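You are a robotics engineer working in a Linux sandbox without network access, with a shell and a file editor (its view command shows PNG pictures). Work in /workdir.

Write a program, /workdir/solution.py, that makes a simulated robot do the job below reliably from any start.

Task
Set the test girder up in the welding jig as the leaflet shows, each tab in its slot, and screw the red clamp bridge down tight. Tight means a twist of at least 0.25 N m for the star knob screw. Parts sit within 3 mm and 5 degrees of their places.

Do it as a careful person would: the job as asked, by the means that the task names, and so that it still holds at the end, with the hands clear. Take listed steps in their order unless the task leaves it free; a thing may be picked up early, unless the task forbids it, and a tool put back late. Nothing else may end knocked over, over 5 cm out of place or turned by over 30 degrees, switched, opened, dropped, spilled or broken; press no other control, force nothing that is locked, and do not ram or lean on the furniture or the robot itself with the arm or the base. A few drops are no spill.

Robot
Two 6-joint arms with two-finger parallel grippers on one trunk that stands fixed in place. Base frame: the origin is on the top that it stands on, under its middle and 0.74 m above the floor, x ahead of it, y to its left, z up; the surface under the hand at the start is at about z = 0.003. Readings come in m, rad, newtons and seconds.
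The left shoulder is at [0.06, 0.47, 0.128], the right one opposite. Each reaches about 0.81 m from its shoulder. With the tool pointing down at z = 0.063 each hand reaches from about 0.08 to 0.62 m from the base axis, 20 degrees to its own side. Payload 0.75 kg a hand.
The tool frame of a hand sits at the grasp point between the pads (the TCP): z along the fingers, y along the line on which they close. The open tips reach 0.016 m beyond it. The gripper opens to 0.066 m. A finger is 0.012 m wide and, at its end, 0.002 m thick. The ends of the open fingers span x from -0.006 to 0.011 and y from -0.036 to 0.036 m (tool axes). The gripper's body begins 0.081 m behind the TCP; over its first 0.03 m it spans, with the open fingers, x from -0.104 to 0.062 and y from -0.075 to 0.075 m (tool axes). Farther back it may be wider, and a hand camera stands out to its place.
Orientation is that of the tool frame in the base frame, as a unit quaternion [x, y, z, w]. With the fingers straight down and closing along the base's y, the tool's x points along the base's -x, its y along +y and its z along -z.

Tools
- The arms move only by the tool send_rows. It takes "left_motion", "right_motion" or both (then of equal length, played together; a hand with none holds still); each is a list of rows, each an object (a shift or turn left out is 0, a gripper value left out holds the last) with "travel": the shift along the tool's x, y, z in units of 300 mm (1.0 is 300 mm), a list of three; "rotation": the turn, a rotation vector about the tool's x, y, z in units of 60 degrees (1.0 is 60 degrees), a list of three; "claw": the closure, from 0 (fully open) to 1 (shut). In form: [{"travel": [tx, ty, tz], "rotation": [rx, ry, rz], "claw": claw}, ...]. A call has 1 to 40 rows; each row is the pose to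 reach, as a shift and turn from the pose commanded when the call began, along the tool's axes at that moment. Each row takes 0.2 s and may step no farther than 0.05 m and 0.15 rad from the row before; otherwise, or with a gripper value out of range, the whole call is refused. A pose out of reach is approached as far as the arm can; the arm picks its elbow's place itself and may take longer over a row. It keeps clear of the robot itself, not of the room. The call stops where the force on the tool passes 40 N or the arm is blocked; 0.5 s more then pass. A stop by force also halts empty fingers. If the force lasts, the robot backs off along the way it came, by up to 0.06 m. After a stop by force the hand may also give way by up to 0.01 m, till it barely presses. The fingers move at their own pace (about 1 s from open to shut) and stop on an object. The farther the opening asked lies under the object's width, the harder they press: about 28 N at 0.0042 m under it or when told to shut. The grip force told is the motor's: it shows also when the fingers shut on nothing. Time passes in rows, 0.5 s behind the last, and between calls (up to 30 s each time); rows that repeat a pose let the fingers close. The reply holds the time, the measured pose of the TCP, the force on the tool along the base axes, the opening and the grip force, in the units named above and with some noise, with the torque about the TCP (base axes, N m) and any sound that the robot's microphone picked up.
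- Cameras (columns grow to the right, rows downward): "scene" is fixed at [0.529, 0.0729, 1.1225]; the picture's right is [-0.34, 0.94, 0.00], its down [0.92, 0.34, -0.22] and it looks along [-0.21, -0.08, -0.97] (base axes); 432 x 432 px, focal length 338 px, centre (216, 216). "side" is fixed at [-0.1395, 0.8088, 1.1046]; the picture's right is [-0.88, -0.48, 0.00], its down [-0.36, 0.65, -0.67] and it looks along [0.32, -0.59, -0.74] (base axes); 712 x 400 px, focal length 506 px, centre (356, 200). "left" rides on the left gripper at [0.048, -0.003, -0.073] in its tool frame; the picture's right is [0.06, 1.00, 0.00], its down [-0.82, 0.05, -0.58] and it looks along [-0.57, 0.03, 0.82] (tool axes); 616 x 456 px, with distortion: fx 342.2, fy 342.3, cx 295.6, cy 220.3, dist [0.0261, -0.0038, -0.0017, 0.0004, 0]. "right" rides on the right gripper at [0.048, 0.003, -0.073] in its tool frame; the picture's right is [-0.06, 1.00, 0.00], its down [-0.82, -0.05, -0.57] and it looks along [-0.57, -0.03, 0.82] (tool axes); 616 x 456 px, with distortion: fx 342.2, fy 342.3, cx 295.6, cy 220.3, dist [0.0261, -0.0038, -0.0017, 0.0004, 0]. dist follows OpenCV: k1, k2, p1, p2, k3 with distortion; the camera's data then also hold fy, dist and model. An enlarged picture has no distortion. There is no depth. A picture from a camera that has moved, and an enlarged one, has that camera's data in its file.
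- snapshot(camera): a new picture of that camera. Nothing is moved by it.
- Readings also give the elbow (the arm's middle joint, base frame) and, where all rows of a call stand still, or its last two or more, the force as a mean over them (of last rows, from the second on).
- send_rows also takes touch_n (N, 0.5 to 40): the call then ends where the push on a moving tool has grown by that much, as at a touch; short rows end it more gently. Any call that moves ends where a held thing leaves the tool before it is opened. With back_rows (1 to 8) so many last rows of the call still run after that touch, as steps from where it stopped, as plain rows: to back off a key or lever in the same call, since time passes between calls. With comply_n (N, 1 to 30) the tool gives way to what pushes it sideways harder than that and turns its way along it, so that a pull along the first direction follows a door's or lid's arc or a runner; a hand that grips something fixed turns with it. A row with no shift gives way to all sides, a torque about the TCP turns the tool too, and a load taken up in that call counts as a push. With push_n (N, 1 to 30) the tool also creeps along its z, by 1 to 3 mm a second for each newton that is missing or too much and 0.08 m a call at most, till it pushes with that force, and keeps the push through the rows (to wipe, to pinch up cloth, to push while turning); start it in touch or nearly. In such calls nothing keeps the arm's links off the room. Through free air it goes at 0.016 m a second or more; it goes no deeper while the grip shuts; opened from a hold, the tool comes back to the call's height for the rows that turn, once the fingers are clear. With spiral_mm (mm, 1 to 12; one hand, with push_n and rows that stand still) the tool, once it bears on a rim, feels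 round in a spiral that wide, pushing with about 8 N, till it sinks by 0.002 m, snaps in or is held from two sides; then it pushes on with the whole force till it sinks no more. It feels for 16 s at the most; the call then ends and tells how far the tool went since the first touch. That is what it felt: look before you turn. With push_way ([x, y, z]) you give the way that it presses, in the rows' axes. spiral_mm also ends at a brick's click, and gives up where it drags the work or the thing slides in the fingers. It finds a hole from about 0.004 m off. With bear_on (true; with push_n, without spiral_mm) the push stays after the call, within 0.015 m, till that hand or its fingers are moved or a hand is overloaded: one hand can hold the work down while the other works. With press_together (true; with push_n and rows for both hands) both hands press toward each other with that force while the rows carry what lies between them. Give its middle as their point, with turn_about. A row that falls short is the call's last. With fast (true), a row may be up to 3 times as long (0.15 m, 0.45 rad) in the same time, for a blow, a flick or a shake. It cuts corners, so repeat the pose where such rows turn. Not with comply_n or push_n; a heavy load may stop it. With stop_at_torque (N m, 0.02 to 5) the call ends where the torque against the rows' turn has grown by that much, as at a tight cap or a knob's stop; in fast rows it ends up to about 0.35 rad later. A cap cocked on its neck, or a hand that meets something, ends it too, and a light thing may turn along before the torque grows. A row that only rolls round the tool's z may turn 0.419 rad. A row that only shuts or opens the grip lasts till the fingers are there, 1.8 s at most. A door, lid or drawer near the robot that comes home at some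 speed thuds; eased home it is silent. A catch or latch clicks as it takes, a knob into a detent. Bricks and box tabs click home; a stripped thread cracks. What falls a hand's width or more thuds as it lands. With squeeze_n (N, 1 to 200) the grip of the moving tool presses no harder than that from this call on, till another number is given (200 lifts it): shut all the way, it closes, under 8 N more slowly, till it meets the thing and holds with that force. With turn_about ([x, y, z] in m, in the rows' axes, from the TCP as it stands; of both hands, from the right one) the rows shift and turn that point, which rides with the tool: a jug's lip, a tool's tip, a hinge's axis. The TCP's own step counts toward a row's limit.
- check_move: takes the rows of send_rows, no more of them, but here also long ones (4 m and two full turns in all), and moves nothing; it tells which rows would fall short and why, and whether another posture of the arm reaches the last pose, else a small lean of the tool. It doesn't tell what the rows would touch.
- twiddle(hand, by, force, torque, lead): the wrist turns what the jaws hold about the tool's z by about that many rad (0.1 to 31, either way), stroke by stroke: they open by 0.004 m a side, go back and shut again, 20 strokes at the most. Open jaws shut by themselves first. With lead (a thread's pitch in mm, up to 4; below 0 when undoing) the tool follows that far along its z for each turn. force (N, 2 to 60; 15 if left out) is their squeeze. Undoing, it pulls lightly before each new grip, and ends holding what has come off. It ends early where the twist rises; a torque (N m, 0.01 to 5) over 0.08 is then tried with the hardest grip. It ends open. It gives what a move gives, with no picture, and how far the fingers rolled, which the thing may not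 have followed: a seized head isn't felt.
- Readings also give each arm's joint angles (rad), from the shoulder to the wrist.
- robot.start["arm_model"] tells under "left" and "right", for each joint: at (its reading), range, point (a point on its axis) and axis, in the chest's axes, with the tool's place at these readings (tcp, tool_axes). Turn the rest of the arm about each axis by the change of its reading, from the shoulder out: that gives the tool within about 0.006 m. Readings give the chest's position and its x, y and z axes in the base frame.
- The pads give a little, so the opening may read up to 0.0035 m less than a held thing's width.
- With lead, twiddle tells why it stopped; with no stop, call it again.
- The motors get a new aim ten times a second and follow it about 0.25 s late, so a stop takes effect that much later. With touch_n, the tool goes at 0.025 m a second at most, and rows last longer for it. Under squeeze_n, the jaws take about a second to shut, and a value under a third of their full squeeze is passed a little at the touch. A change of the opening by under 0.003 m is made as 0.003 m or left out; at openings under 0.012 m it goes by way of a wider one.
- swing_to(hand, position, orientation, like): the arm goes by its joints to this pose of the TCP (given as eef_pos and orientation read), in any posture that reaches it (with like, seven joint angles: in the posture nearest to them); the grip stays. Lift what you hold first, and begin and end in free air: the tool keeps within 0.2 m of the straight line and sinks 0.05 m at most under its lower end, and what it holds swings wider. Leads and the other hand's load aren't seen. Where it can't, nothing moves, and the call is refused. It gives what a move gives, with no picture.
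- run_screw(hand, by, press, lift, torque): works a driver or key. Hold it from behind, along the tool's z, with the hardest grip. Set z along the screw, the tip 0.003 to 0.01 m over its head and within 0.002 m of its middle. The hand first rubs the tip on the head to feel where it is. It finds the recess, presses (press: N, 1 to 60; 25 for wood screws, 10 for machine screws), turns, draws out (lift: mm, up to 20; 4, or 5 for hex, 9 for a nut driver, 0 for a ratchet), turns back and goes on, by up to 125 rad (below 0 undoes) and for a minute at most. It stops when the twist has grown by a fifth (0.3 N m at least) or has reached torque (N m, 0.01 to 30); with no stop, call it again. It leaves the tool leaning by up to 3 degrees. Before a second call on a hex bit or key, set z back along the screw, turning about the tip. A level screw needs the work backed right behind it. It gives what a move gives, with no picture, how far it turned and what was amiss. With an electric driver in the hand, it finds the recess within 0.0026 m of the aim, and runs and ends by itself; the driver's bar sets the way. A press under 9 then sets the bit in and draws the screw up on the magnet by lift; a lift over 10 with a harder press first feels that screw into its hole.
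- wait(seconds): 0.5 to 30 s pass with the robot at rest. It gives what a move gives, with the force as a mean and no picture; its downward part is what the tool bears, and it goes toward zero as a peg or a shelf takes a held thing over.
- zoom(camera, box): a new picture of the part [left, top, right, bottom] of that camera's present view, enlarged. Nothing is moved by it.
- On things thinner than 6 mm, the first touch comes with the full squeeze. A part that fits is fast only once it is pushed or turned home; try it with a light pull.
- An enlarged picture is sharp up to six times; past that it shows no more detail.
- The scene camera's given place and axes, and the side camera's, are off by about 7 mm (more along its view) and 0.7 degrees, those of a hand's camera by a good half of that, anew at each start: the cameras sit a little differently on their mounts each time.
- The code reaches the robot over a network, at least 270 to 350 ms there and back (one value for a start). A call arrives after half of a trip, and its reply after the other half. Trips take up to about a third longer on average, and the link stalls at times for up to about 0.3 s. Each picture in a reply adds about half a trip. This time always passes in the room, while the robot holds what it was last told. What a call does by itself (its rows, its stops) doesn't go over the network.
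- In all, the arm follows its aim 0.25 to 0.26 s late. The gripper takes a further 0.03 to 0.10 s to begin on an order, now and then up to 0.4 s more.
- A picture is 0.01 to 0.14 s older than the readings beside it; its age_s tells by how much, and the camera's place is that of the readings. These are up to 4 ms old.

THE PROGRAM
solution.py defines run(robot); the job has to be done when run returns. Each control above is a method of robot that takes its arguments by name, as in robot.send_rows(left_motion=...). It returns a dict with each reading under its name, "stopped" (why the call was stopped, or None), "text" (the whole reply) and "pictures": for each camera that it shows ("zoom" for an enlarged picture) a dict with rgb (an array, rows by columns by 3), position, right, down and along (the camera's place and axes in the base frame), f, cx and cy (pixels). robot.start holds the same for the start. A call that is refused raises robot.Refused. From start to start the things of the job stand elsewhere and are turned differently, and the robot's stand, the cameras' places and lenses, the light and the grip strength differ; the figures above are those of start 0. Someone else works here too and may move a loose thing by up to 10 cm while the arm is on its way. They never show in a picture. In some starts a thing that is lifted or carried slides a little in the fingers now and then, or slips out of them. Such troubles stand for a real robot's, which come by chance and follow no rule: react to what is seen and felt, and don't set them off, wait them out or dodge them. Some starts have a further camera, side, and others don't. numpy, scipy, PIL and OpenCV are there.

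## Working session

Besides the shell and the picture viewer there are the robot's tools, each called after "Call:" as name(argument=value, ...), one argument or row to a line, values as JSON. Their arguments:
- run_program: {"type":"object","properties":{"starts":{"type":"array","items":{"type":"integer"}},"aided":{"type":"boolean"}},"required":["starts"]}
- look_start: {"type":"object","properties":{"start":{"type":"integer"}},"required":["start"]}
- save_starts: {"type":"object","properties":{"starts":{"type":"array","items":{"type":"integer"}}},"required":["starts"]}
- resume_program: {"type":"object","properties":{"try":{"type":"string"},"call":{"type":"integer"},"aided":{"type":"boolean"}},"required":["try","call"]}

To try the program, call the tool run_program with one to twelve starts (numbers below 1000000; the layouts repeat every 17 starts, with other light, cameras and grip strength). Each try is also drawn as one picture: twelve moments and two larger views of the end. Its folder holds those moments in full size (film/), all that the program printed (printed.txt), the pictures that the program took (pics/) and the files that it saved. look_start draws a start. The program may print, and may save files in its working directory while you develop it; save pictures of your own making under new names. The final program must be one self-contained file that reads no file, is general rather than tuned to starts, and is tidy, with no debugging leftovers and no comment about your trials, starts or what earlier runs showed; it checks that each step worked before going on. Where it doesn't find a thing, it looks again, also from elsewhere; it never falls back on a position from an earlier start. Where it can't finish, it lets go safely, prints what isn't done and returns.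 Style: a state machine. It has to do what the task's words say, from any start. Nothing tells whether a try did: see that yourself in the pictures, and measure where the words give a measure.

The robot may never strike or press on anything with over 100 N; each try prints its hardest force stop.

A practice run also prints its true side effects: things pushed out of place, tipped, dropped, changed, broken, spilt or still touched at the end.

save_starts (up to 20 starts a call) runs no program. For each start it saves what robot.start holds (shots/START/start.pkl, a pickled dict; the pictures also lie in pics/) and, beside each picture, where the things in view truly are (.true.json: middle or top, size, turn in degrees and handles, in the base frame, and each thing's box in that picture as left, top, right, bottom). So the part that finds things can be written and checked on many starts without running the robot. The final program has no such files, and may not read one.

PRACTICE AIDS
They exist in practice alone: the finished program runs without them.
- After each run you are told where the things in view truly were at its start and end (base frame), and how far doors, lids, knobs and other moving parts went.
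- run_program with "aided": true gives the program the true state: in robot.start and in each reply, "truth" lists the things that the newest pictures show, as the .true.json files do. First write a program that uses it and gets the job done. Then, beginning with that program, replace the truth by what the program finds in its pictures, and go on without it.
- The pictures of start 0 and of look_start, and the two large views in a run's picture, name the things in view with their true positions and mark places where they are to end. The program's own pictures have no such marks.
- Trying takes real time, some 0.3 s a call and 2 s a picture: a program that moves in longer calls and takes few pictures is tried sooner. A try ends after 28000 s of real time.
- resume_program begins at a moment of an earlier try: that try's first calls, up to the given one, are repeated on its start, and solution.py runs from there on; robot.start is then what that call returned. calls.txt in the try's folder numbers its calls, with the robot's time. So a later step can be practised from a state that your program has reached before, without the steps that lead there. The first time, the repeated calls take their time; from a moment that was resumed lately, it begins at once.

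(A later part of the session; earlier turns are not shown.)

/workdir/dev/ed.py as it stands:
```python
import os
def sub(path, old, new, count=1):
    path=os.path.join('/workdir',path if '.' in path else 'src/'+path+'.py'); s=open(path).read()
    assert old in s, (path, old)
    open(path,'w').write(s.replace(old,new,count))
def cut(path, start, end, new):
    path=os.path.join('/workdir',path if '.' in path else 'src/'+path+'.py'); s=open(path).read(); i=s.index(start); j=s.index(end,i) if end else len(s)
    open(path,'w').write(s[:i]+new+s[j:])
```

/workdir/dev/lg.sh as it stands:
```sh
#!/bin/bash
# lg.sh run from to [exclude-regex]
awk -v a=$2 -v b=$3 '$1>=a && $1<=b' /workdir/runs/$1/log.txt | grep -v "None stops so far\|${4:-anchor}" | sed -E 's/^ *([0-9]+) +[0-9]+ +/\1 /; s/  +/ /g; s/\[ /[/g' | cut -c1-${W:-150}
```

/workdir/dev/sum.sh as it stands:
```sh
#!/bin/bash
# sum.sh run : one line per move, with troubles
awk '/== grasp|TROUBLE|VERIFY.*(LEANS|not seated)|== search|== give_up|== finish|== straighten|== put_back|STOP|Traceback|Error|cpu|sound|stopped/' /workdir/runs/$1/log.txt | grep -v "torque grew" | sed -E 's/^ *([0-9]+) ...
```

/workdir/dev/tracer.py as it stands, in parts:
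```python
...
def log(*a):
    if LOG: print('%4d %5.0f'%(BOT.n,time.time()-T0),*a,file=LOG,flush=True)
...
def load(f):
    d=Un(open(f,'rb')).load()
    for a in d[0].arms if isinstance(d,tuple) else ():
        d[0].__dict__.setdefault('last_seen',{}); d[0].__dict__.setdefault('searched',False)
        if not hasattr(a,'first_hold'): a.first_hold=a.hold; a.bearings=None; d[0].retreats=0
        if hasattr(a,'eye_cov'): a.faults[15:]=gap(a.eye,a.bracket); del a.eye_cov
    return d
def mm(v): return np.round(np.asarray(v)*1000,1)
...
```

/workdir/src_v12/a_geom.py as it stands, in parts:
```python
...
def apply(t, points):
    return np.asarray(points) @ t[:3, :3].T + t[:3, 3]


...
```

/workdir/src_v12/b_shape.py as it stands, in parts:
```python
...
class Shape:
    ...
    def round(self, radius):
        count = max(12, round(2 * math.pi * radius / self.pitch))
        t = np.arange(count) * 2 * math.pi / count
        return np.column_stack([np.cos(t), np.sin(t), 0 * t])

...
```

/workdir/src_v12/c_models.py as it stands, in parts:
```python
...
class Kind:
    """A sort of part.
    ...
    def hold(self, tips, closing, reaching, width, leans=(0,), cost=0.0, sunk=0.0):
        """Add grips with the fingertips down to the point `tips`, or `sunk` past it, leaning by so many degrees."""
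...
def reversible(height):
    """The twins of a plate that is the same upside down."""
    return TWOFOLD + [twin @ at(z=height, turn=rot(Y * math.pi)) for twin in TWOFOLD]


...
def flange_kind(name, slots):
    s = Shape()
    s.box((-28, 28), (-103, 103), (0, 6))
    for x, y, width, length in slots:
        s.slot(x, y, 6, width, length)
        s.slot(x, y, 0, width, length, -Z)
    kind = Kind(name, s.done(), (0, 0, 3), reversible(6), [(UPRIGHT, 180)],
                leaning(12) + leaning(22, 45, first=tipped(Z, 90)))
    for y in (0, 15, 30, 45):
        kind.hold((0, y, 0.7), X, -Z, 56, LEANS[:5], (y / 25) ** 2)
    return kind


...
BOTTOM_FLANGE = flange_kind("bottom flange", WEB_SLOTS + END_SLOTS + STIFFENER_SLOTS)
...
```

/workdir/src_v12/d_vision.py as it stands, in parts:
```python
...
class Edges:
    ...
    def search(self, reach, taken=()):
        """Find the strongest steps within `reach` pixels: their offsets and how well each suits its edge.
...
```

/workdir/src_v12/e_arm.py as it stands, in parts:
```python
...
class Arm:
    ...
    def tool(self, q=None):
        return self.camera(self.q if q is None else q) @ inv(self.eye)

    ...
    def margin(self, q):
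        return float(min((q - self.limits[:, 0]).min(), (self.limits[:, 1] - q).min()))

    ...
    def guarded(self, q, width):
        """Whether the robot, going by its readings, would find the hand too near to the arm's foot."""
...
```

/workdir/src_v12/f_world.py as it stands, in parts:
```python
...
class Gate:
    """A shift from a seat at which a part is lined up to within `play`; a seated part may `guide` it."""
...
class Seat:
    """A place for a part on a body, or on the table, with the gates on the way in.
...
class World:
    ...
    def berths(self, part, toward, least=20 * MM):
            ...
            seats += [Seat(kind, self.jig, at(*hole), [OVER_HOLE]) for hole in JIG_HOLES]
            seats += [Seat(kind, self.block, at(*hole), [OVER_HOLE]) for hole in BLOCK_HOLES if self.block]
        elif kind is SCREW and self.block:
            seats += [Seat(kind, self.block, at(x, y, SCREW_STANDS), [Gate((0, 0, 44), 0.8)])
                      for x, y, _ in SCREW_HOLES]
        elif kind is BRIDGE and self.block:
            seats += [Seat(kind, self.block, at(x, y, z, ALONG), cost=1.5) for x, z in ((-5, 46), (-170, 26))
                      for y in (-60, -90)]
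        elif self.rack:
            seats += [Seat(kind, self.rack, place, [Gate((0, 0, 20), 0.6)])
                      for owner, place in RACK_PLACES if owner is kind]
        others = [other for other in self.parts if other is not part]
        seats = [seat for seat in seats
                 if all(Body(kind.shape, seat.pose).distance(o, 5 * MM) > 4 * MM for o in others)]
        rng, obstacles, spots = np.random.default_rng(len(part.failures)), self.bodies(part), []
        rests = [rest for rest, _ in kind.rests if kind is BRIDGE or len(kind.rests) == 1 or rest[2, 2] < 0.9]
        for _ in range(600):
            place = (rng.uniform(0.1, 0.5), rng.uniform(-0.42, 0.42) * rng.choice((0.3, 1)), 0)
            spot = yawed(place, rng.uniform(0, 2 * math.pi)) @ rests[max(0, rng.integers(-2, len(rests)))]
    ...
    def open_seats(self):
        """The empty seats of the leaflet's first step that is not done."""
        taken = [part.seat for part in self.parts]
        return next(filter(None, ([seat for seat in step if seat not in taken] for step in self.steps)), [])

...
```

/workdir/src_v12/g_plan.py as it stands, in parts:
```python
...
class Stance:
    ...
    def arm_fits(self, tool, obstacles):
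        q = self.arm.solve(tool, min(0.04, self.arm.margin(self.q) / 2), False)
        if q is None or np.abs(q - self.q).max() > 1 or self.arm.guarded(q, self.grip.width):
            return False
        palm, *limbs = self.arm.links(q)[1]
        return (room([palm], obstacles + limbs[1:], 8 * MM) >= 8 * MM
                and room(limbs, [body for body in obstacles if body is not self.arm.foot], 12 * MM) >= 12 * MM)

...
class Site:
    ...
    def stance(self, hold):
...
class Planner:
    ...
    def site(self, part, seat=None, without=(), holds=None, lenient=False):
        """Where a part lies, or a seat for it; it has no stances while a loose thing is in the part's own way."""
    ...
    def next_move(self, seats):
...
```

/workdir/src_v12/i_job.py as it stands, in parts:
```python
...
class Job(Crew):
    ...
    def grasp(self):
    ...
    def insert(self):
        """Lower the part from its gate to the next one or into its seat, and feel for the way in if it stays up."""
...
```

Call:
run_program(
  starts=[120,133,134,136],
  aided=true,
)

```text
start 120: the program ran to its end; ended at 2252 s after 1063 calls; force stops 0; side effects: none; picture: runs/034_start120/film.png
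truly, at the start (base frame, m): dark bottom flange middle [0.226, 0.485, 0.023], turned -90.0 degrees; bright top flange middle [0.316, 0.485, 0.023], turned -90.0 degrees; long web plate middle [0.385, 0.485, 0.04], turned -90.0 degrees; narrow stiffener middle [0.452, 0.597, 0.037], turned -90.0 degrees; narrow stiffener middle [0.452, 0.552, 0.037], turned -90.0 degrees; narrow stiffener middle [0.452, 0.507, 0.037], turned -90.0 degrees; narrow stiffener middle [0.452, 0.462, 0.037], turned -90.0 degrees; girder end plate middle [0.452, 0.417, 0.037], turned -90.0 degrees; girder end plate middle [0.452, 0.372, 0.037], turned -90.0 degrees; yellow stop disc middle [0.137, 0.057, 0.017], turned -103.0 degrees; yellow stop disc middle [0.102, -0.268, 0.017], turned 12.0 degrees; yellow stop disc middle [0.202, -0.346, 0.017], turned 136.0 degrees; yellow stop disc middle [0.408, 0.256, 0.017], turned -24.0 degrees; yellow stop disc middle [0.113, -0.178, 0.017], turned 92.0 degrees; yellow stop disc middle [0.171, -0.272, 0.017], turned 100.0 degrees; brass earth stud middle [0.452, -0.099, 0.058], turned -90.0 degrees
truly, at the end (base frame, m): dark bottom flange middle [0.279, 0.149, 0.033], turned -90.0 degrees; bright top flange middle [0.278, 0.149, 0.099], turned 89.0 degrees; long web plate middle [0.279, 0.149, 0.066], turned 89.0 degrees; narrow stiffener middle [0.263, 0.121, 0.063], turned 90.0 degrees; narrow stiffener middle [0.264, 0.177, 0.063], turned -90.0 degrees; narrow stiffener middle [0.294, 0.121, 0.063], turned -91.0 degrees; narrow stiffener middle [0.294, 0.177, 0.063], turned -91.0 degrees; girder end plate middle [0.278, 0.053, 0.063], turned -90.0 degrees; girder end plate middle [0.279, 0.245, 0.063], turned -90.0 degrees; yellow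 stop disc middle [0.328, 0.225, 0.027], turned -147.0 degrees; yellow stop disc middle [0.278, 0.025, 0.027], turned -17.0 degrees; yellow stop disc middle [0.328, 0.075, 0.027], turned 16.0 degrees; yellow stop disc middle [0.278, 0.275, 0.027], turned -38.0 degrees; yellow stop disc middle [0.228, 0.225, 0.027], turned 3.0 degrees; yellow stop disc middle [0.228, 0.075, 0.027], turned 24.0 degrees; brass earth stud middle [0.328, 0.025, 0.042], turned -46.0 degrees
The girder is set up and clamped.
calls 1063 real 2294 s cpu 201 s seated 19

start 133: the program ran to its end; ended at 2013 s after 983 calls; force stops 0; side effects: none; picture: runs/034_start133/film.png
truly, at the start (base frame, m): dark bottom flange middle [0.226, 0.385, 0.023], turned -90.0 degrees; bright top flange middle [0.316, 0.385, 0.023], turned -90.0 degrees; long web plate middle [0.385, 0.385, 0.04], turned -90.0 degrees; narrow stiffener middle [0.452, 0.497, 0.037], turned -90.0 degrees; narrow stiffener middle [0.452, 0.452, 0.037], turned -90.0 degrees; narrow stiffener middle [0.452, 0.407, 0.037], turned -90.0 degrees; narrow stiffener middle [0.452, 0.362, 0.037], turned -90.0 degrees; girder end plate middle [0.452, 0.317, 0.037], turned -90.0 degrees; girder end plate middle [0.452, 0.272, 0.037], turned -90.0 degrees; yellow stop disc middle [0.212, -0.439, 0.017], turned 121.0 degrees; yellow stop disc middle [0.414, 0.123, 0.017], turned -4.0 degrees; yellow stop disc middle [0.511, -0.261, 0.017], turned -15.0 degrees; yellow stop disc middle [0.508, -0.432, 0.017], turned -86.0 degrees; yellow stop disc middle [0.389, -0.036, 0.017], turned -91.0 degrees; yellow stop disc middle [0.643, -0.239, 0.017], turned 167.0 degrees; brass earth stud middle [0.452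, -0.199, 0.058], turned -90.0 degrees
truly, at the end (base frame, m): dark bottom flange middle [0.278, 0.049, 0.033], turned -90.0 degrees; bright top flange middle [0.278, 0.049, 0.099], turned -90.0 degrees; long web plate middle [0.278, 0.049, 0.066], turned -90.0 degrees; narrow stiffener middle [0.262, 0.021, 0.063], turned 90.0 degrees; narrow stiffener middle [0.293, 0.077, 0.063], turned -90.0 degrees; narrow stiffener middle [0.294, 0.021, 0.063], turned -90.0 degrees; girder end plate middle [0.278, -0.047, 0.063], turned -90.0 degrees; girder end plate middle [0.278, 0.145, 0.063], turned -90.0 degrees; yellow stop disc middle [0.228, -0.025, 0.027], turned 120.0 degrees; yellow stop disc middle [0.328, 0.125, 0.027], turned -6.0 degrees; yellow stop disc middle [0.328, -0.025, 0.027], turned 60.0 degrees; yellow stop disc middle [0.278, -0.075, 0.027], turned -26.0 degrees; yellow stop disc middle [0.278, 0.175, 0.027], turned -121.0 degrees; yellow stop disc middle [0.228, 0.125, 0.027], turned -149.0 degrees; brass earth stud middle [0.328, -0.075, 0.042], turned -61.0 degrees; red clamp bridge middle [0.278, 0.05, 0.073], turned -90.0 degrees
The girder is set up and clamped.
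calls 983 real 2037 s cpu 139 s seated 19

start 134: the program ran to its end; ended at 2470 s after 1161 calls; force stops 2, the hardest at 40 N; side effects: none; picture: runs/034_start134/film.png
truly, at the start (base frame, m): dark bottom flange middle [0.226, 0.485, 0.023], turned -90.0 degrees; bright top flange middle [0.316, 0.485, 0.023], turned -90.0 degrees; long web plate middle [0.385, 0.485, 0.04], turned -90.0 degrees; narrow stiffener middle [0.452, 0.597, 0.037], turned -90.0 degrees; narrow stiffener middle [0.452, 0.552, 0.037], turned -90.0 degrees; narrow stiffener middle [0.452, 0.507, 0.037], turned -90.0 degrees; narrow stiffener middle [0.452, 0.462, 0.037], turned -90.0 degrees; girder end plate middle [0.452, 0.417, 0.037], turned -90.0 degrees; girder end plate middle [0.452, 0.372, 0.037], turned -90.0 degrees; yellow stop disc middle [0.089, 0.04, 0.017], turned -105.0 degrees; yellow stop disc middle [0.454, 0.05, 0.017], turned 17.0 degrees; yellow stop disc middle [0.115, -0.079, 0.017], turned 27.0 degrees; yellow stop disc middle [0.369, -0.31, 0.017], turned 26.0 degrees; yellow stop disc middle [0.422, 0.225, 0.017], turned 154.0 degrees; yellow stop disc middle [0.591, -0.156, 0.017], turned -1.0 degrees; brass earth stud middle [0.452, -0.099, 0.058], turned -90.0 degrees
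truly, at the end (base frame, m): dark bottom flange middle [0.278, 0.15, 0.033], turned 90.0 degrees; bright top flange middle [0.278, 0.15, 0.099], turned -90.0 degrees; long web plate middle [0.278, 0.15, 0.066], turned -90.0 degrees; narrow stiffener middle [0.262, 0.122, 0.063], turned 90.0 degrees; narrow stiffener middle [0.262, 0.178, 0.063], turned 90.0 degrees; narrow stiffener middle [0.293, 0.178, 0.063], turned -91.0 degrees; narrow stiffener middle [0.293, 0.122, 0.063], turned -90.0 degrees; girder end plate middle [0.277, 0.054, 0.063], turned -90.0 degrees; girder end plate middle [0.278, 0.246, 0.063], turned -90.0 degrees; yellow stop disc middle [0.228, 0.225, 0.027], turned -135.0 degrees; yellow stop disc middle [0.328, 0.075, 0.027], turned 103.0 degrees; yellow stop disc middle [0.328, 0.225, 0.027], turned -18.0 degrees; yellow stop disc middle [0.278, 0.025, 0.027], turned 55.0 degrees; yellow stop disc middle [0.278, 0.275, 0.027], turned 154.0 degrees; yellow stop disc middle [0.228, 0.075, 0.027], turned 73.0 degrees; brass earth stud middle [0.328, 0.025, 0.042], turned -74.0 degrees
Trouble: the left arm stopped: stopped in row 6 (left hand): the held thing left the tool; the commanded pose is now the measured one
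Trouble: the left arm stopped: stopped in row 14 (left hand): the force on the tool passed its limit at 40 N (the readings are from after the stop); the commanded pose is now the measured one
Trouble: the left arm stopped: stopped in row 6 (left hand): the force on the tool passed its limit at 40 N (the readings are from after the stop); the commanded pose is now the measured one
The girder is set up and clamped.
calls 1161 real 2449 s cpu 182 s seated 19

start 136: the program ran to its end; ended at 2278 s after 1092 calls; force stops 0; side effects: none; picture: runs/034_start136/film.png
truly, at the start (base frame, m): dark bottom flange middle [0.226, 0.335, 0.023], turned -90.0 degrees; bright top flange middle [0.316, 0.335, 0.023], turned -90.0 degrees; long web plate middle [0.385, 0.335, 0.04], turned -90.0 degrees; narrow stiffener middle [0.452, 0.447, 0.037], turned -90.0 degrees; narrow stiffener middle [0.452, 0.402, 0.037], turned -90.0 degrees; narrow stiffener middle [0.452, 0.357, 0.037], turned -90.0 degrees; narrow stiffener middle [0.452, 0.312, 0.037], turned -90.0 degrees; girder end plate middle [0.452, 0.267, 0.037], turned -90.0 degrees; girder end plate middle [0.452, 0.222, 0.037], turned -90.0 degrees; yellow stop disc middle [0.084, -0.136, 0.017], turned 58.0 degrees; yellow stop disc middle [0.586, -0.384, 0.017], turned -176.0 degrees; yellow stop disc middle [0.214, -0.43, 0.017], turned -158.0 degrees; yellow stop disc middle [0.302, -0.494, 0.017], turned 121.0 degrees; yellow stop disc middle [0.456, -0.096, 0.017], turned 162.0 degrees; yellow stop disc middle [0.58, -0.317, 0.017], turned 161.0 degrees; brass earth stud middle [0.452, -0.249, 0.058], turned -90.0 degrees
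truly, at the end (base frame, m): dark bottom flange middle [0.278, -0.001, 0.033], turned -90.0 degrees; bright top flange middle [0.278, 0.0, 0.099], turned -90.0 degrees; long web plate middle [0.278, -0.001, 0.066], turned -90.0 degrees; narrow stiffener middle [0.294, 0.027, 0.063], turned -90.0 degrees; narrow stiffener middle [0.262, -0.029, 0.063], turned -90.0 degrees; narrow stiffener middle [0.293, -0.029, 0.063], turned -90.0 degrees; narrow stiffener middle [0.262, 0.028, 0.063], turned 90.0 degrees; girder end plate middle [0.278, 0.095, 0.063], turned -90.0 degrees; girder end plate middle [0.278, -0.097, 0.063], turned -90.0 degrees; yellow stop disc middle [0.278, 0.125, 0.027], turned -14.0 degrees; yellow stop disc middle [0.278, -0.125, 0.027], turned -117.0 degrees; yellow stop disc middle [0.228, -0.075, 0.027], turned -151.0 degrees; yellow stop disc middle [0.328, -0.075, 0.027], turned -177.0 degrees; yellow stop disc middle [0.328, 0.075, 0.027], turned 178.0 degrees; yellow stop disc middle [0.228, 0.075, 0.027], turned -110.0 degrees; brass earth stud middle [0.328, -0.125, 0.042], turned -62.0 degrees
Trouble: the right arm stopped: stopped in row 1 (right hand): the held thing left the tool; the commanded pose is now the measured one
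Trouble: the end plate does not go into its seat
Trouble: the right arm stopped: stopped in row 8 (right hand): the held thing left the tool; the commanded pose is now the measured one
The girder is set up and clamped.
calls 1092 real 2340 s cpu 182 s seated 19
```

```bash
cd /workdir; grep "track.*stiffener" runs/034_start133/log.txt | tail -5 | cut -c1-190; W=130 dev/sum.sh 034_start134 | grep -v "^[0-9]* call" | tail -22; grep -n "passed its limit" runs/034_start134/log.txt | cut -c1-60
```

```text
 588  1270    track l+r stiffener True g0 m7/-10/-3 s0.44 a19 st0.3 [-0.   0.1  0. ] [-0. -0. -0.]° slip 0.1 0.0 at [252.4  14.4  65.5] ERR [ 0.3  0.5 -0.2] tilt 0/0
 620  1343    track l+r stiffener True g0 m13/3/6 s0.79 a13 st1.1 [-0.1  0.4  0.1] [-0.1 -0.   0.1]° slip 0.0 0.2 at [253.   70.7  65.6] ERR [ 0.1  0.8 -0.2] tilt 0/0
 620  1344    track l+r stiffener True g0 m29/20/22 s0.52 a42 st0.6 [ 0. -0.  0.] [ 0.1  0.  -0.1]° slip 0.0 0.3 at [283.8  14.   65.5] ERR [-0.4  0.5 -0.2] tilt 0/0
 620  1344    track l+r stiffener True g0 m4/-7/-4 s0.41 a16 st0.6 [0.1 0.  0. ] [ 0.2 -0.1 -0. ]° slip 0.0 0.4 at [284.4  69.9  65.5] ERR [ 0.5  0.4 -0.2] tilt 0/0
 620  1344    track l+r stiffener True g0 m3/-5/-5 s0.54 a6 st0.2 [ 0.1  0.2 -0. ] [-0. -0. -0.]° slip 0.0 0.0 at [252.5  14.5  65.5] ERR [ 0.4  0.6 -0.3] tilt 0/0
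388 L bottom flange [236 491 22] -> jig [0 0 0] lean 30/29 c2.3
402 !! TROUBLE the L arm stopped: stopped in row 14 (left hand): the force on the tool passed its limit at 40 N (the readings are 
403 == put_back 
420 !! TROUBLE the L arm stopped: stopped in row 6 (left hand): the force on the tool passed its limit at 40 N (the readings are f
421 == put_back 
435 L bottom flange [241 501 22] -> jig [0 0 0] lean 19/20 c0.9
468 L web [396 492 40] -> jig [0 0 6] lean 0/0 c0.3
519 L stiffener [462 515 40] -> jig [16 28 6] lean 0/0 c0.2
556 L stiffener [463 470 39] -> jig [16 -28 6] lean 0/0 c0.2
596 L stiffener [462 560 39] -> jig [-16 28 6] lean 0/0 c0.3
633 L stiffener [462 605 39] -> jig [-16 -28 6] lean 0/0 c0.4
671 L end plate [463 379 40] -> jig [0 96 6] lean 0/0 c0.2
706 L end plate [463 424 40] -> jig [0 -96 6] lean 0/0 c0.3
741 L top flange [327 492 22] -> jig [0 0 66] lean 0/0 c0.3
780 R clamp bridge [103 -277 79] -> block [-170 -60 26] lean 21/19 c2.6
799 VERIFY clamp bridge not seated [0.7 4.1 0.5] [-0.4 -0 0.3]°
802 L clamp bridge [296 -148 104] -> jig [0 0 0] lean 39/40 c1.6
835 R screw [342 -29 21] -> jig [50 0 94] lean 17/-1 c8.9
849 L screw [396 98 211] -> jig [50 0 94] lean 24/20 c8.9
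907 R screw [521 -239 19] -> jig [-50 0 94] lean 24/-1 c9.9
920 L screw [318 -200 151] -> jig [-50 0 94] lean 70/10 c9.9
1160 == finish 
528: 401   887    call send_rows {} stopped in row 14 (left 
530: 402   888 !! TROUBLE the left arm stopped: stopped in r
564: 419   940    call send_rows {} stopped in row 6 (left h
566: 420   941 !! TROUBLE the left arm stopped: stopped in r
```

View /workdir/runs/034_start133/film.png

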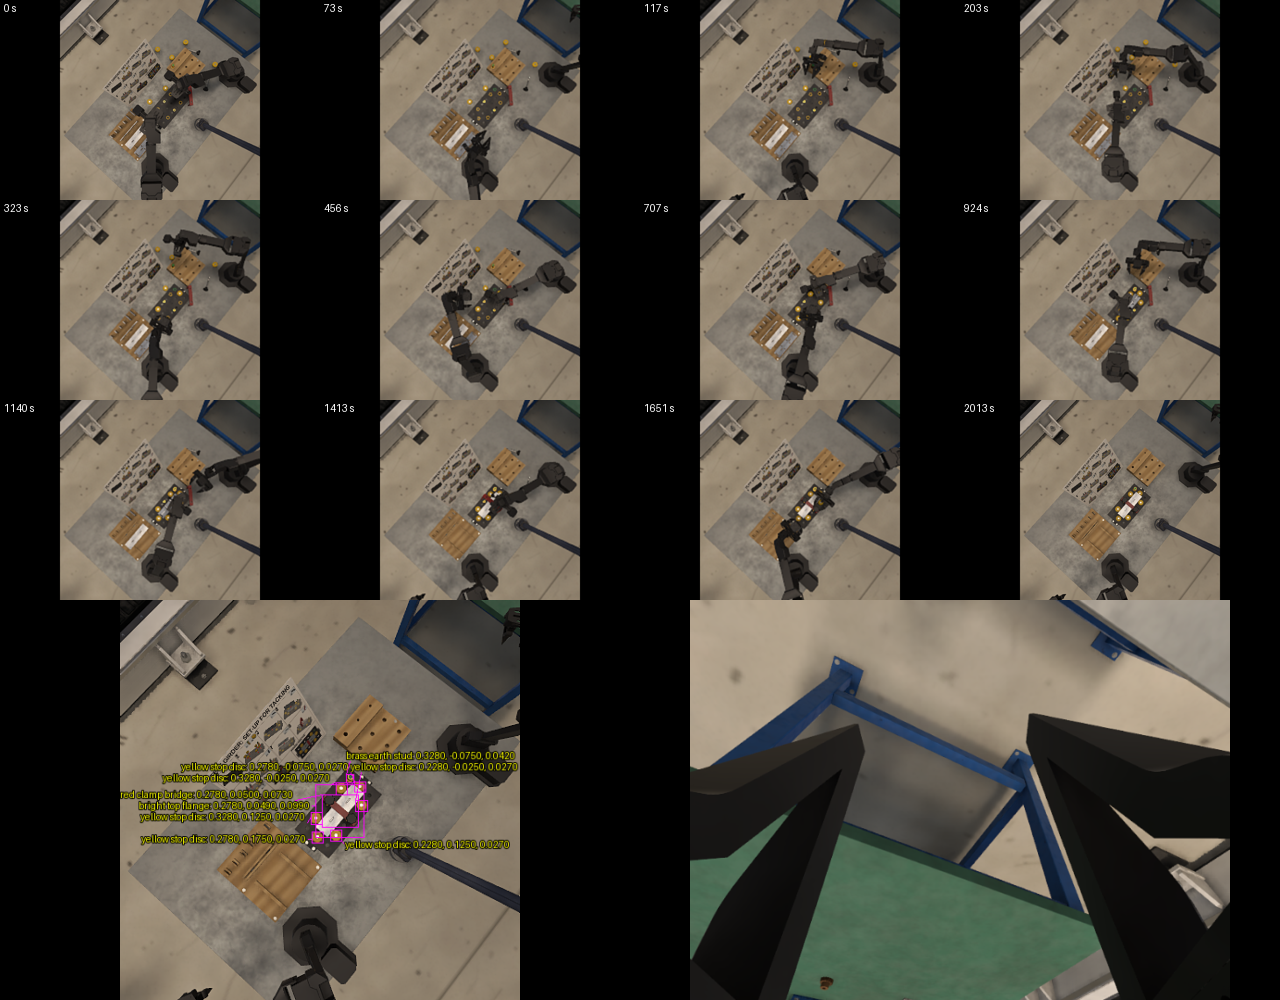

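```bash
cd /workdir; W=175 dev/lg.sh 034_start134 386 436 "claw" | cut -c1-175
```

```text
386 track r+l brass stud True g1 m75/85 s0.50 a119 st1.0 [-0.2 -0.3 -0.6] [1.6 -1.2 -14.2]° slip 0.2 0.1 at [340.6 31.8 64. ] ERR [0.1 0.1 0. ] tilt 0/0
386 VERIFY brass stud seated [0.1 0.1 0. ] [0. 0. 0.]°
386 == choose 
386 == inspect left bottom flange [236. 491. 23.] -> jig [0. 0. 0.] lean 20/20 cost 2.0
387 follow left 1 miss [-1.3 1. -1.3] [0.1 0.1 -0.1]° at [244. 554. 158.] w65.9 F [-1. -3. -4.]
388 anchor left rack OK s0.78 a226 st1.7 [-0.4 -0.1 0.8] [0.1 0.1 -0.1]°
388 track l top flange True g0 m94 s0.73 a93 st1.4 [1.4 -0.2 -0.8] [-0.2 0.3 -0.5]° at [327.4 491.4 22.2] ERR [1.1 -0.2 -0.8] tilt 0/0
388 track l bottom flange True g0 m235/231 s0.87 a191 st1.1 [-0.1 -0.1 -0.7] [-0.3 -0.5 0. ]° at [236.3 491.2 22.3] ERR [0. 0. -0.7] tilt 0/1
388 == grasp left bottom flange [236. 491. 22.] -> jig [0. 0. 0.] lean 30/29 cost 2.3
389 follow left 1 miss [1.9 -0.1 4.2] [0.3 -0.3 0.3]° at [238. 555. 76.] w65.9 F [6. 5. -1.]
391 anchor left rack OK s0.77 a107 st1.4 [-0.3 -0. 0.6] [0. 0.1 -0.1]°
391 track l bottom flange True g0 m179/172 s0.82 a154 st1.4 [0. 0.2 -1.1] [1.2 1.5 0. ]° at [236.4 491.3 21.2] ERR [0.1 0.2 -1.8] tilt 0/1
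392 follow left 3 miss [1.4 1.4 -0.5] [0.5 -0.1 -0.2]° at [238. 544. 51.] w65.9 F [-1. 0. 7.]
393 follow left 3 miss [-0.3 0.6 -0.3] [-0. -0.1 0.2]° at [236. 543. 51.] w65.9 F [-1. 1. 6.]
397 advance left 4 short 1.1 miss [0.4 0.5 1. ] [0. -0.2 0.2]° w65.9 F [-0. 2. 6.]
399 follow left 1 miss [-0.8 -0.4 -1.4] [-0.1 0.6 0. ]° at [236. 532. 53.] w55.9 F [1. 1. -13.]
399 == carry 
400 anchor left rack OK s0.54 a30 st0.1 [-0. 0.1 0. ] [0. 0. 0.]°
400 track l bottom flange True g1 m125/140/138/137 s0.76 a133 st1.5 [-0.2 0.4 -3.4] [8.1 0.5 -0.3]° at [235. 491.5 36.5] ERR [-0.3 0.4 0.5] tilt 9/9
400 HOLD [-2.4 0.6 2.5] [-0.3 -8.2 0. ]°
401 call send_rows {} stopped in row 14 (left hand): the force on the tool passed its limit at 40 N (the readings are from after the stop); the commanded pose is now the measu
402 sync left OK [-0.1 1.3 -0.3] [0.2 0.1 0.2]°
402 !! TROUBLE the left arm stopped: stopped in row 14 (left hand): the force on the tool passed its limit at 40 N (the readings are from after the stop); the commanded pose i
402 == recover 
403 == put_back 
404 follow left 2 miss [-0.3 -0.2 0. ] [0.2 -0.3 0.4]° at [236. 534. 58.] w55.9 F [2. 1. 2.]
405 follow right 1 miss [-4.8 1.1 -4.8] [-0.3 0.6 0.9]° at [270. 231. 228.] w41.8 F [-8. -20. -0.]
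407 anchor left rack FAIL s0.29 a13 st3.1 [0. 0. 0.] [0. 0. 0.]°
408 anchor right rack OK s0.73 a147 st0.8 [-0.1 -0.3 0.3] [-0. -0. -0.]°
408 track l+r bottom flange True g1 m25/292/269/291/-76 s0.69 a299 st4.7 [0.6 5.2 -7.8] [11.5 0.2 0.5]° slip 0.0 6.8 at [236.2 495.4 39.1] ERR [1. 0.3 -0.9] tilt 12/12
408 GAUGE toes [-1.5 10.7 14.1] turn [11.8 -0.1 0.7] hold [-9.2 0.3 3.8] [0.3 -11.5 -0.3]°
408 == line_up 
409 follow left 4 miss [0.4 1.2 -0.8] [0.1 0.1 -0.2]° at [238. 534. 53.] w55.9 F [-1. 2. 3.]
410 follow left 3 miss [-0.2 0.6 -0.2] [-0.1 0.3 -0.1]° at [237. 534. 53.] w55.9 F [0. 1. 2.]
411 follow left 3 miss [-0. -0. -0.7] [0.3 0.1 -0.1]° at [237. 533. 53.] w55.9 F [-1. 0. 3.]
413 anchor right rack OK s0.74 a143 st0.5 [0. -0. 0.3] [-0. 0. 0.]°
413 track l+r bottom flange True g2 m62/309/376/307/-90 s0.78 a343 st4.3 [0.8 2. -6.3] [11.7 0.2 -0.2]° slip 0.0 2.7 at [236.7 492.4 35.7] ERR [-1.6 5.3 -2.3] tilt 12/12
413 GAUGE toes [0.7 -0.4 12.8] turn [12.8 -0. -0.3] hold [-5.9 -0.4 2.7] [-0.1 -11.7 0. ]°
414 follow left 4 miss [-0.6 0.4 -0.7] [0.2 -0.1 0.1]° at [236. 535. 50.] w55.9 F [-1. -0. 2.]
415 follow left 3 miss [-0.1 0.7 0.3] [0.2 0.2 0.2]° at [237. 535. 52.] w55.9 F [-1. 3. 4.]
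416 follow left 3 miss [0.2 -0.1 0.3] [0.2 0. -0. ]° at [237. 534. 51.] w55.9 F [-1. 1. 2.]
417 anchor left rack OK s0.71 a19 st2.5 [0.1 -1.7 2.4] [-0.6 -0. 0.1]°
418 anchor right rack OK s0.76 a159 st0.4 [0.2 -0.1 0.1] [-0. -0. 0.]°
418 track l+r bottom flange True g1 m-38/386/384/290/-76 s0.77 a349 st3.7 [0.4 1.7 -7.7] [12. 0.3 -0.2]° slip 0.0 1.6 at [237. 489.2 38.7] ERR [-0.4 1. 0.7] tilt 12/12
418 GAUGE toes [0.6 -1.5 15. ] turn [11.7 -0.1 -0. ] hold [-7.5 0. 2.5] [-0.3 -12. -0. ]°
419 call send_rows {} stopped in row 6 (left hand): the force on the tool passed its limit at 40 N (the readings are from after the stop); the commanded pose is now the measur
420 sync left OK [0.1 -0.1 -0.1] [-0.1 -0.1 0.1]°
420 !! TROUBLE the left arm stopped: stopped in row 6 (left hand): the force on the tool passed its limit at 40 N (the readings are from after the stop); the commanded pose is
420 == recover 
421 == put_back 
422 follow left 1 miss [0. 0.5 -1.5] [0.3 0.1 -0.1]° at [240. 540. 87.] w55.9 F [-0. -0. -11.]
424 sync left OK [-0. 0.1 -0. ] [0.1 0. -0.1]°
426 follow left 2 miss [-0.3 0.9 1.7] [-0.1 -0.4 -0.2]° at [239. 588. 106.] w65.9 F [-2. -7. 1.]
426 == recover 
427 == choose 
427 == retrace 
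428 follow left 1 miss [-0.6 -0.4 0.8] [-0.1 -0.2 -0.1]° at [264. 672. 153.] w65.9 F [0. 1. -5.]
429 anchor left rack OK s0.65 a272 st1.4 [-0.2 0.1 0.6] [0.1 0.1 -0.1]°
430 follow left 1 miss [0.3 -0.7 0.2] [0. 0.1 -0. ]° at [328. 510. 184.] w65.9 F [10. 2. 3.]
431 anchor left rack OK s0.37 a100 st1.3 [0.1 0.1 0.6] [-0. 0. -0.1]°
432 follow left 1 miss [-0.4 0.4 -1.5] [0. 0.1 0.3]° at [174. 435. 231.] w65.9 F [5. -3. 4.]
433 anchor left rack OK s0.72 a246 st1.3 [0.4 -0.1 0.2] [-0.1 0.1 -0.1]°
433 find 3 bottom flange 3.8s 0.89[240. 501. 23.] t179 ERR [0.1 0.1 -0.1] tilt 0/0
433 == choose 
433 == inspect left bottom flange [240. 501. 23.] -> jig [0. 0. 0.] lean 19/20 cost 0.9
434 follow left 1 miss [0.6 0.6 -0.4] [0.1 0.1 0.1]° at [194. 465. 223.] w65.9 F [-7. -1. -5.]
435 anchor left rack OK s0.77 a249 st1.3 [0.4 0.2 0.6] [-0. 0.1 -0. ]°
435 track l top flange True g0 m92 s0.83 a81 st0.6 [-0.2 0.3 0.2] [0.4 -0.4 0.8]° at [327.1 491.7 22.4] ERR [0.8 0.1 -0.6] tilt 0/0
435 track l bottom flange True g0 m193/189 s0.81 a164 st0.7 [0.4 0. -0.4] [0.2 0.5 0.1]° at [240.8 501.3 22.5] ERR [0.5 0.1 -0.5] tilt 0/1
435 == grasp left bottom flange [241. 501. 22.] -> jig [0. 0. 0.] lean 19/20 cost 0.9
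436 follow left 1 miss [0.2 0.7 -0.2] [0.1 -0.2 0. ]° at [241. 541. 77.] w65.9 F [-0. -1. 6.]
```

```bash
cd /workdir; grep -h "== grasp.*bottom flange" runs/03[0-4]*/log.txt | cut -c1-120; grep -n "GUARD" src/c_models.py; ls runs/034_start134/ck | awk -F_ '$1>=380 && $1<=400' | tr '\n' ' '; cat > /tmp/t.py <<'E'
import sys,glob; sys.path.insert(0,'/workdir/dev')
from show import *
job=load(glob.glob('/workdir/runs/034_start134/ck/0388_grasp*')[0])
job=job if hasattr(job,'world') else job['job'] if isinstance(job,dict) else job[0]
w,P=job.world,job.planner; part=[p for p in w.parts if p.kind is BOTTOM_FLANGE][0]; seat=w.open_seats()[0]; arm=job.arms[0]
K=Kind('x',BOTTOM_FLANGE.shape,(0,0,3),reversible(6),[],[])
for y in (0,8,15,30): K.hold((0,y,0.7),X,-Z,56,(20,30,40,50,60),0)
holds=[(arm,g) for g in K.grips]
a,b=P.site(part,holds=holds),P.site(part,seat,holds=holds)
for h in holds:
    t=h[1].tool; s,e=a.stance(h),b.stance(h)
    if t[0,1]>0 or 1:
        why=''
        if not s and h in a.options:
            o=a.options[h]; why=[(round(arm.margin(x.q),2),arm.guarded(x.q,OPEN),x.arm_fits(x.tool,a.obstacles)) for x in o]
        print('y %.0f lean %.0f side %d'%(apply(t,PINCH)[1]*1e3,np.degrees(np.arcsin(t[1,2])),np.sign(t[0,1])), s and round(s.cost,2), e and round(e.cost,2), '' if s else len(a.options.get(h,()))) if s else None
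E
python /tmp/t.py
```

```text
 335   746 == grasp left bottom flange [233. 357.  22.] -> jig [0. 0. 0.] lean 0/0 cost 0.4
 365   865 == grasp left bottom flange [240. 490.  22.] -> jig [0. 0. 0.] lean 30/29 cost 1.2
 319   777 == grasp left bottom flange [162. 184.  22.] -> jig [0. 0. 0.] lean 29/29 cost 1.8
 313   749 == grasp left bottom flange [221. 381.  22.] -> jig [0. 0. 0.] lean 0/0 cost 0.3
 315   854 == grasp left bottom flange [220. 491.  23.] -> jig [0. 0. 0.] lean 20/20 cost 2.0
 328   873 == grasp left bottom flange [220. 491.  22.] -> jig [0. 0. 0.] lean 30/29 cost 2.2
 351   923 == grasp left bottom flange [237. 535.  20.] -> jig [0. 0. 0.] lean 5/0 cost 0.3
 307   810 == grasp left bottom flange [234. 328.  22.] -> jig [0. 0. 0.] lean 10/10 cost 0.4
 351   965 == grasp left bottom flange [233. 474.  22.] -> jig [0. 0. 0.] lean 30/29 cost 1.2
 310   858 == grasp left bottom flange [248. 390.  22.] -> jig [0. 0. 0.] lean 0/0 cost 0.3
 295   701 == grasp left bottom flange [232. 400.  22.] -> jig [0. 0. 0.] lean 0/0 cost 0.3
 318   736 == grasp left bottom flange [229. 399.  22.] -> jig [0. 0. 0.] lean 0/0 cost 0.4
 358   810 == grasp left bottom flange [232. 486.  23.] -> jig [0. 0. 0.] lean 30/29 cost 2.2
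 325   738 == grasp left bottom flange [240. 346.  22.] -> jig [0. 0. 0.] lean 0/0 cost 0.4
 373   890 == grasp left bottom flange [217. 496.  23.] -> jig [0. 0. 0.] lean 30/29 cost 1.2
 335   744 == grasp left bottom flange [221. 378.  22.] -> jig [0. 0. 0.] lean 0/0 cost 0.4
 388   865 == grasp left bottom flange [236. 491.  22.] -> jig [0. 0. 0.] lean 30/29 cost 2.3
 435   976 == grasp left bottom flange [241. 501.  22.] -> jig [0. 0. 0.] lean 19/20 cost 0.9
 338   764 == grasp left bottom flange [237. 342.  22.] -> jig [0. 0. 0.] lean 0/0 cost 0.4
121:GUARD_RADIUS, GUARD_HEIGHT = 118 * MM, 90 * MM
0381_release.pkl 0384_verify.pkl 0386_choose.pkl 0386_inspect.pkl 0388_grasp.pkl 0399_carry.pkl y 11 lean -50 side 1 2.39 None 
y 10 lean -40 side -1 2.1 None 
y 18 lean -50 side 1 2.4 None 
y 17 lean -40 side 1 3.19 1.7 
y 17 lean -40 side -1 0.55 None 
y 33 lean -50 side 1 2.44 None 
y 32 lean -40 side 1 1.66 1.69 
y 32 lean -30 side 1 0.95 0.85 
y 31 lean -20 side -1 0.98 0.3 
y 32 lean -30 side -1 0.38 0.44 
y 32 lean -40 side -1 0.57 1.08 
```

```bash
cd /workdir; for f in runs/0[23]*/log.txt; do awk -v f=$f '/== grasp.*bottom flange/{c=$NF; l=$(NF-2); on=1; s=""} /== grasp/&&!/bottom flange/{on=0} on&&/HOLD|GAUGE/{sub(/.*hold /,""); sub(/.*HOLD /,""); sub(/^\[[^]]*\] */,""); n=split($0,a,/[][ °]+/); s=s" "a[3]} on&&/VERIFY|TROUBLE/{if(c>0.8)print f,l,c,s,($0~/TROUBLE/?"TROUBLE":""); on=0}' $f; done | cut -c6-150
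```

```text
023_start89/log.txt 29/29 1.5  0.7 0.1 -0.2 -0. 0.3 -0.1 TROUBLE
023_start89/log.txt 29/29 1.5  1.2 TROUBLE
023_start89/log.txt 30/29 2.0  -0.7 0.1 -0. -0. 0.1 TROUBLE
023_start89/log.txt 30/29 2.0  -0.6 0.2 -0. -0. 0.2 -0.1 0. TROUBLE
028_start103/log.txt 30/29 1.2  -0.1 0.7 -0.3 -0.1 -0. 
028_start106/log.txt 29/29 1.9  0.1 1. -0.4 -0.1 0.2 
030_start35/log.txt 30/29 1.2  -0.2 0.6 -0.2 -0. 0. 
030_start38/log.txt 29/29 1.8  0.8 -0.3 -0.1 -0.1 -0.9 
031_start42/log.txt 20/20 2.0  TROUBLE
031_start42/log.txt 30/29 2.2  -8. TROUBLE
031_start44/log.txt 30/29 1.2  -0.2 0.6 -0.1 -0.1 0.4 
032_start49/log.txt 30/29 2.2  -3.7 -0.2 -0.3 -0.1 -0.1 
034_start120/log.txt 30/29 1.2  -0.6 0.7 -0.1 -0.1 -0.2 
034_start134/log.txt 30/29 2.3  -8.2 TROUBLE
034_start134/log.txt 19/20 0.9  0.6 -2.8 -0.1 0. 
```

```bash
cd /workdir; cat > /tmp/e.py <<'E'
import sys; sys.path.insert(0,'/workdir/dev')
from ed import *
sub('c_models','''    for y in (0, 15, 30, 45):
        kind.hold((0, y, 0.7), X, -Z, 56, LEANS[:5], (y / 25) ** 2)
''','''    # Held far from its middle, a flange swings down between the pads.
    for y, cost in ((0, 0), (15, 0.4), (19, 1.2), (30, 9), (45, 14)):
        kind.hold((0, y, 0.7), X, -Z, 56, (0, 10, 20, 30, 35, 40), cost)
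''')
sub('f_world','''        elif self.rack:
            seats += [Seat(kind, self.rack, place, [Gate((0, 0, 20), 0.6)])
''','''        elif kind in (BOTTOM_FLANGE, TOP_FLANGE):
            seats += [Seat(kind, self.rack, place @ at(y=y)) for owner, place in RACK_PLACES for y in (-25, 0, 25)
                      if owner is kind]
        elif self.rack:
            seats += [Seat(kind, self.rack, place, [Gate((0, 0, 20), 0.6)])
''')
E
python /tmp/e.py; cat > /tmp/t.py <<'E'
import sys,glob,re; sys.path.insert(0,'/workdir/dev')
from show import *
for run in ('031_start42','032_start49','034_start134','034_start120','031_start44','030_start38','031_start43'):
    n=[int(l.split()[0]) for l in open(f'/workdir/runs/{run}/log.txt') if re.search('== grasp.*bottom flange',l)][0]
    job=load(glob.glob(f'/workdir/runs/{run}/ck/{n:04d}_grasp*')[0]); job=job if hasattr(job,'world') else job['job'] if isinstance(job,dict) else job[0]
    w,P=job.world,job.planner; t=time.process_time()
    for drop in (None,19):
        keep=list(BOTTOM_FLANGE.grips)
        if drop: BOTTOM_FLANGE.grips[:]=[g for g in keep if not 1.2<=g.cost<2 and not abs(abs(g.tool[1,2])-0.574)<0.01]
        m=P.next_move(w.open_seats()); g=m.pick.grip.tool
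        print(run,drop,m.pick.arm.hand,'y %.0f lean %.0f'%(apply(g,PINCH)[1]*1e3,np.degrees(np.arcsin(g[1,2]))),'->',m.seat.on and m.seat.on.name,mm(m.seat.local[:3,3]),'cost %.1f'%m.cost,'%.1fs'%(time.process_time()-t))
        BOTTOM_FLANGE.grips[:]=keep
E
python /tmp/t.py
```

```text
031_start42 None left y 17 lean -35 -> jig [0. 0. 0.] cost 1.5 0.3s
031_start42 19 left y 17 lean -30 -> jig [0. 0. 0.] cost 2.8 0.6s
032_start49 None left y 21 lean -40 -> jig [0. 0. 0.] cost 2.5 0.5s
032_start49 19 left y 17 lean -40 -> jig [0. 0. 0.] cost 5.3 0.9s
034_start134 None left y 17 lean -35 -> jig [0. 0. 0.] cost 2.2 0.5s
034_start134 19 left y 17 lean -40 -> jig [0. 0. 0.] cost 5.3 0.8s
034_start120 None left y 17 lean -30 -> jig [0. 0. 0.] cost 1.2 0.3s
034_start120 19 left y 17 lean -30 -> jig [0. 0. 0.] cost 1.2 0.6s
031_start44 None left y 17 lean -30 -> jig [0. 0. 0.] cost 1.3 0.3s
031_start44 19 left y 17 lean -30 -> jig [0. 0. 0.] cost 1.3 0.6s
030_start38 None left y -2 lean 30 -> jig [0. 0. 0.] cost 1.9 0.1s
030_start38 19 left y -2 lean 30 -> jig [0. 0. 0.] cost 1.9 0.1s
031_start43 None left y 1 lean -10 -> jig [0. 0. 0.] cost 0.4 0.0s
031_start43 19 left y 1 lean -10 -> jig [0. 0. 0.] cost 0.4 0.1s
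```

```bash
cd /workdir; sed -i 's/if drop: BOTTOM_FLANGE.grips.*/if drop: BOTTOM_FLANGE.grips[:]=[g for g in keep if not 1.2<=g.cost<2.5 and not abs(abs(g.tool[1,2])-0.574)<0.01 and not (abs(g.tool[1,2])>0.6 and g.tool[0,1]>0)]/' /tmp/t.py; python /tmp/t.py | grep " 19 "; cd dev; timeout 500 python plan_test.py 18 25 27 32 21 2>&1 | tail -30 | cut -c1-200
```

```text
031_start42 19 left y 17 lean -30 -> jig [0. 0. 0.] cost 2.8 0.6s
032_start49 19 left y 17 lean -40 -> rack [ 0. 25. 20.] cost 6.8 1.8s
034_start134 19 left y 17 lean -40 -> rack [ 0. 25. 20.] cost 6.8 1.8s
034_start120 19 left y 17 lean -30 -> jig [0. 0. 0.] cost 1.2 0.6s
031_start44 19 left y 17 lean -30 -> jig [0. 0. 0.] cost 1.3 0.5s
030_start38 19 left y -2 lean 30 -> jig [0. 0. 0.] cost 1.9 0.1s
031_start43 19 left y 1 lean -10 -> jig [0. 0. 0.] cost 0.4 0.1s
18 L1 8 disc:L0.1[0,0|9,9] disc:L0.7[16,20|9,9] disc:R2.1[34,40|9,9] disc:L3.6[38,40|9,9] disc>block:R6.8[5,10|9,9] disc:L1.9[29,29|4,9] scre>block:R0.9[21,10|9,9] disc:R0.7[14,20|9,9] stud:R0.5[20,20
25 L8 8 disc:L0.2[6,0|9,9] disc:R0.4[10,10|9,9] disc:R0.7[19,20|9,9] disc:L0.9[30,29|9,9] disc:R1.3[29,29|9,9] disc:R3.6[22,49|9,9] stud:R0.3[9,10|9,9] flan:L2.2[35,34|5,5] web:L0.3[0,0|9,9] stif:L0.2
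27 L10 7 disc:L0.4[9,10|9,9] disc:L0.4[19,20|9,9] disc:R0.6[10,10|9,9] disc:L1.0[29,29|9,9] disc:R1.3[18,40|9,9] stud:R0.4[19,20|9,9] flan:L1.5[35,35|5,5] web:L0.3[0,0|9,9] stif:L0.2[0,0|9,9] stif:L0.
32 L15 14 disc:L0.2[0,0|9,9] disc:L0.3[9,10|9,9] disc:R0.4[11,10|9,9] disc:R1.0[20,20|9,9] disc:R1.2[26,29|9,9] disc:L1.7[35,40|9,9] stud:R0.4[20,20|9,9] flan:L12.2[40,40|2,5] web:L0.3[0,0|9,9] stif:L
21 L4 59 disc:R0.2[0,0|9,9] disc:R0.2[1,0|9,9] disc:R0.3[9,10|9,9] disc:R0.3[11,10|9,9] disc:R0.5[10,10|9,9] disc:R9.0[34,-1|9,-1](9s) stud:R0.1[0,0|9,9] flan:L1.6[29,29|5,5] web:L1.5[40,40|9,9] stif:
```

```bash
cd /workdir; sed -i 's/(0, 10, 20, 30, 35, 40), cost)/(0, 10, 20, 30, 35, 40, 45, 50), cost)/' src/c_models.py; cat dev/plan_test.py | head -40; cd dev; timeout 500 python plan_test.py 32 25 2>&1 | grep -o "flan[^ ]*" | tr '\n' ' '
```

```text
import sys,pickle,time; sys.path[:0]=['/workdir/src','/workdir/dev']
from g_plan import *
np.set_printoptions(precision=2,suppress=True,linewidth=170)
class R: start=pickle.load(open('/workdir/shots/3/start.pkl','rb'))
KINDS={k.name:k for k in NEEDED}
def setup(n):
    arms=[Arm(R,h) for h in HANDS]; w=World([a.foot for a in arms])
    _,F=pickle.load(open(f'/workdir/dev/fx{n}.pkl','rb'))
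    w.jig,w.block,w.rack,w.leaflet=[Body(s,f,nm) for s,f,nm in zip((JIG,BLOCK,RACK,LEAFLET),F,('jig','block','rack','leaflet'))]
    w.parts=[Part(KINDS[k],T,None) for k,T in pickle.load(open(f'/workdir/dev/pt{n}.pkl','rb'))]
    w.steps=leaflet_steps(w.jig)
    return arms,w
def lean(s): return np.degrees(angle(s.tool[:3,2],-Z)) if s else -1
if __name__=='__main__':
  for n in map(int,sys.argv[1:]):
    arms,w=setup(n); P=Planner(w,arms); out=[]; T0=time.time()
    for it in range(40):
        seats=w.open_seats()
        if not seats: break
        if not [p for p in w.parts if p.kind is seats[0].kind and not p.seat]:
            p=Part(seats[0].kind,seats[0].pose,None); p.seat=seats[0]; w.parts.append(p); continue
        t=time.time(); m=P.next_move(seats)
        if not m:
            p=[p for p in w.parts if p.kind is seats[0].kind and not p.seat][0]
            out.append('NOPLAN:%s@%s(%ds)'%(p.name[:6],(p.spot*1000).round(),time.time()-t)); p.pose=seats[0].pose; p.seat=seats[0]; continue
        final=m.seat in seats
        out.append('%s%s:%s%.1f[%d,%d|%d,%d]%s'%(m.part.name.split()[-1][:4],'' if final else '>'+(m.seat.on.name if m.seat.on else 'table'),m.pick.arm.hand[0].upper(),m.cost,lean(m.pick),lean(m.place),(m.pick.opening-m.pick.grip.width)*500,(m.place.opening-m.pick.grip.width)*500 if m.place else -1,'(%ds)'%(time.time()-t) if time.time()-t>4 else ''))
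        m.part.pose=m.seat.pose; m.part.seat=m.seat if final else None
    print(n,'L%d'%(n%17),round(time.time()-T0),' '.join(out),flush=True)
flan:L12.2[40,40|2,5] flan:L0.3[0,0|5,5] flan:L2.2[35,34|5,5] flan:L0.3[0,0|5,5] 
```

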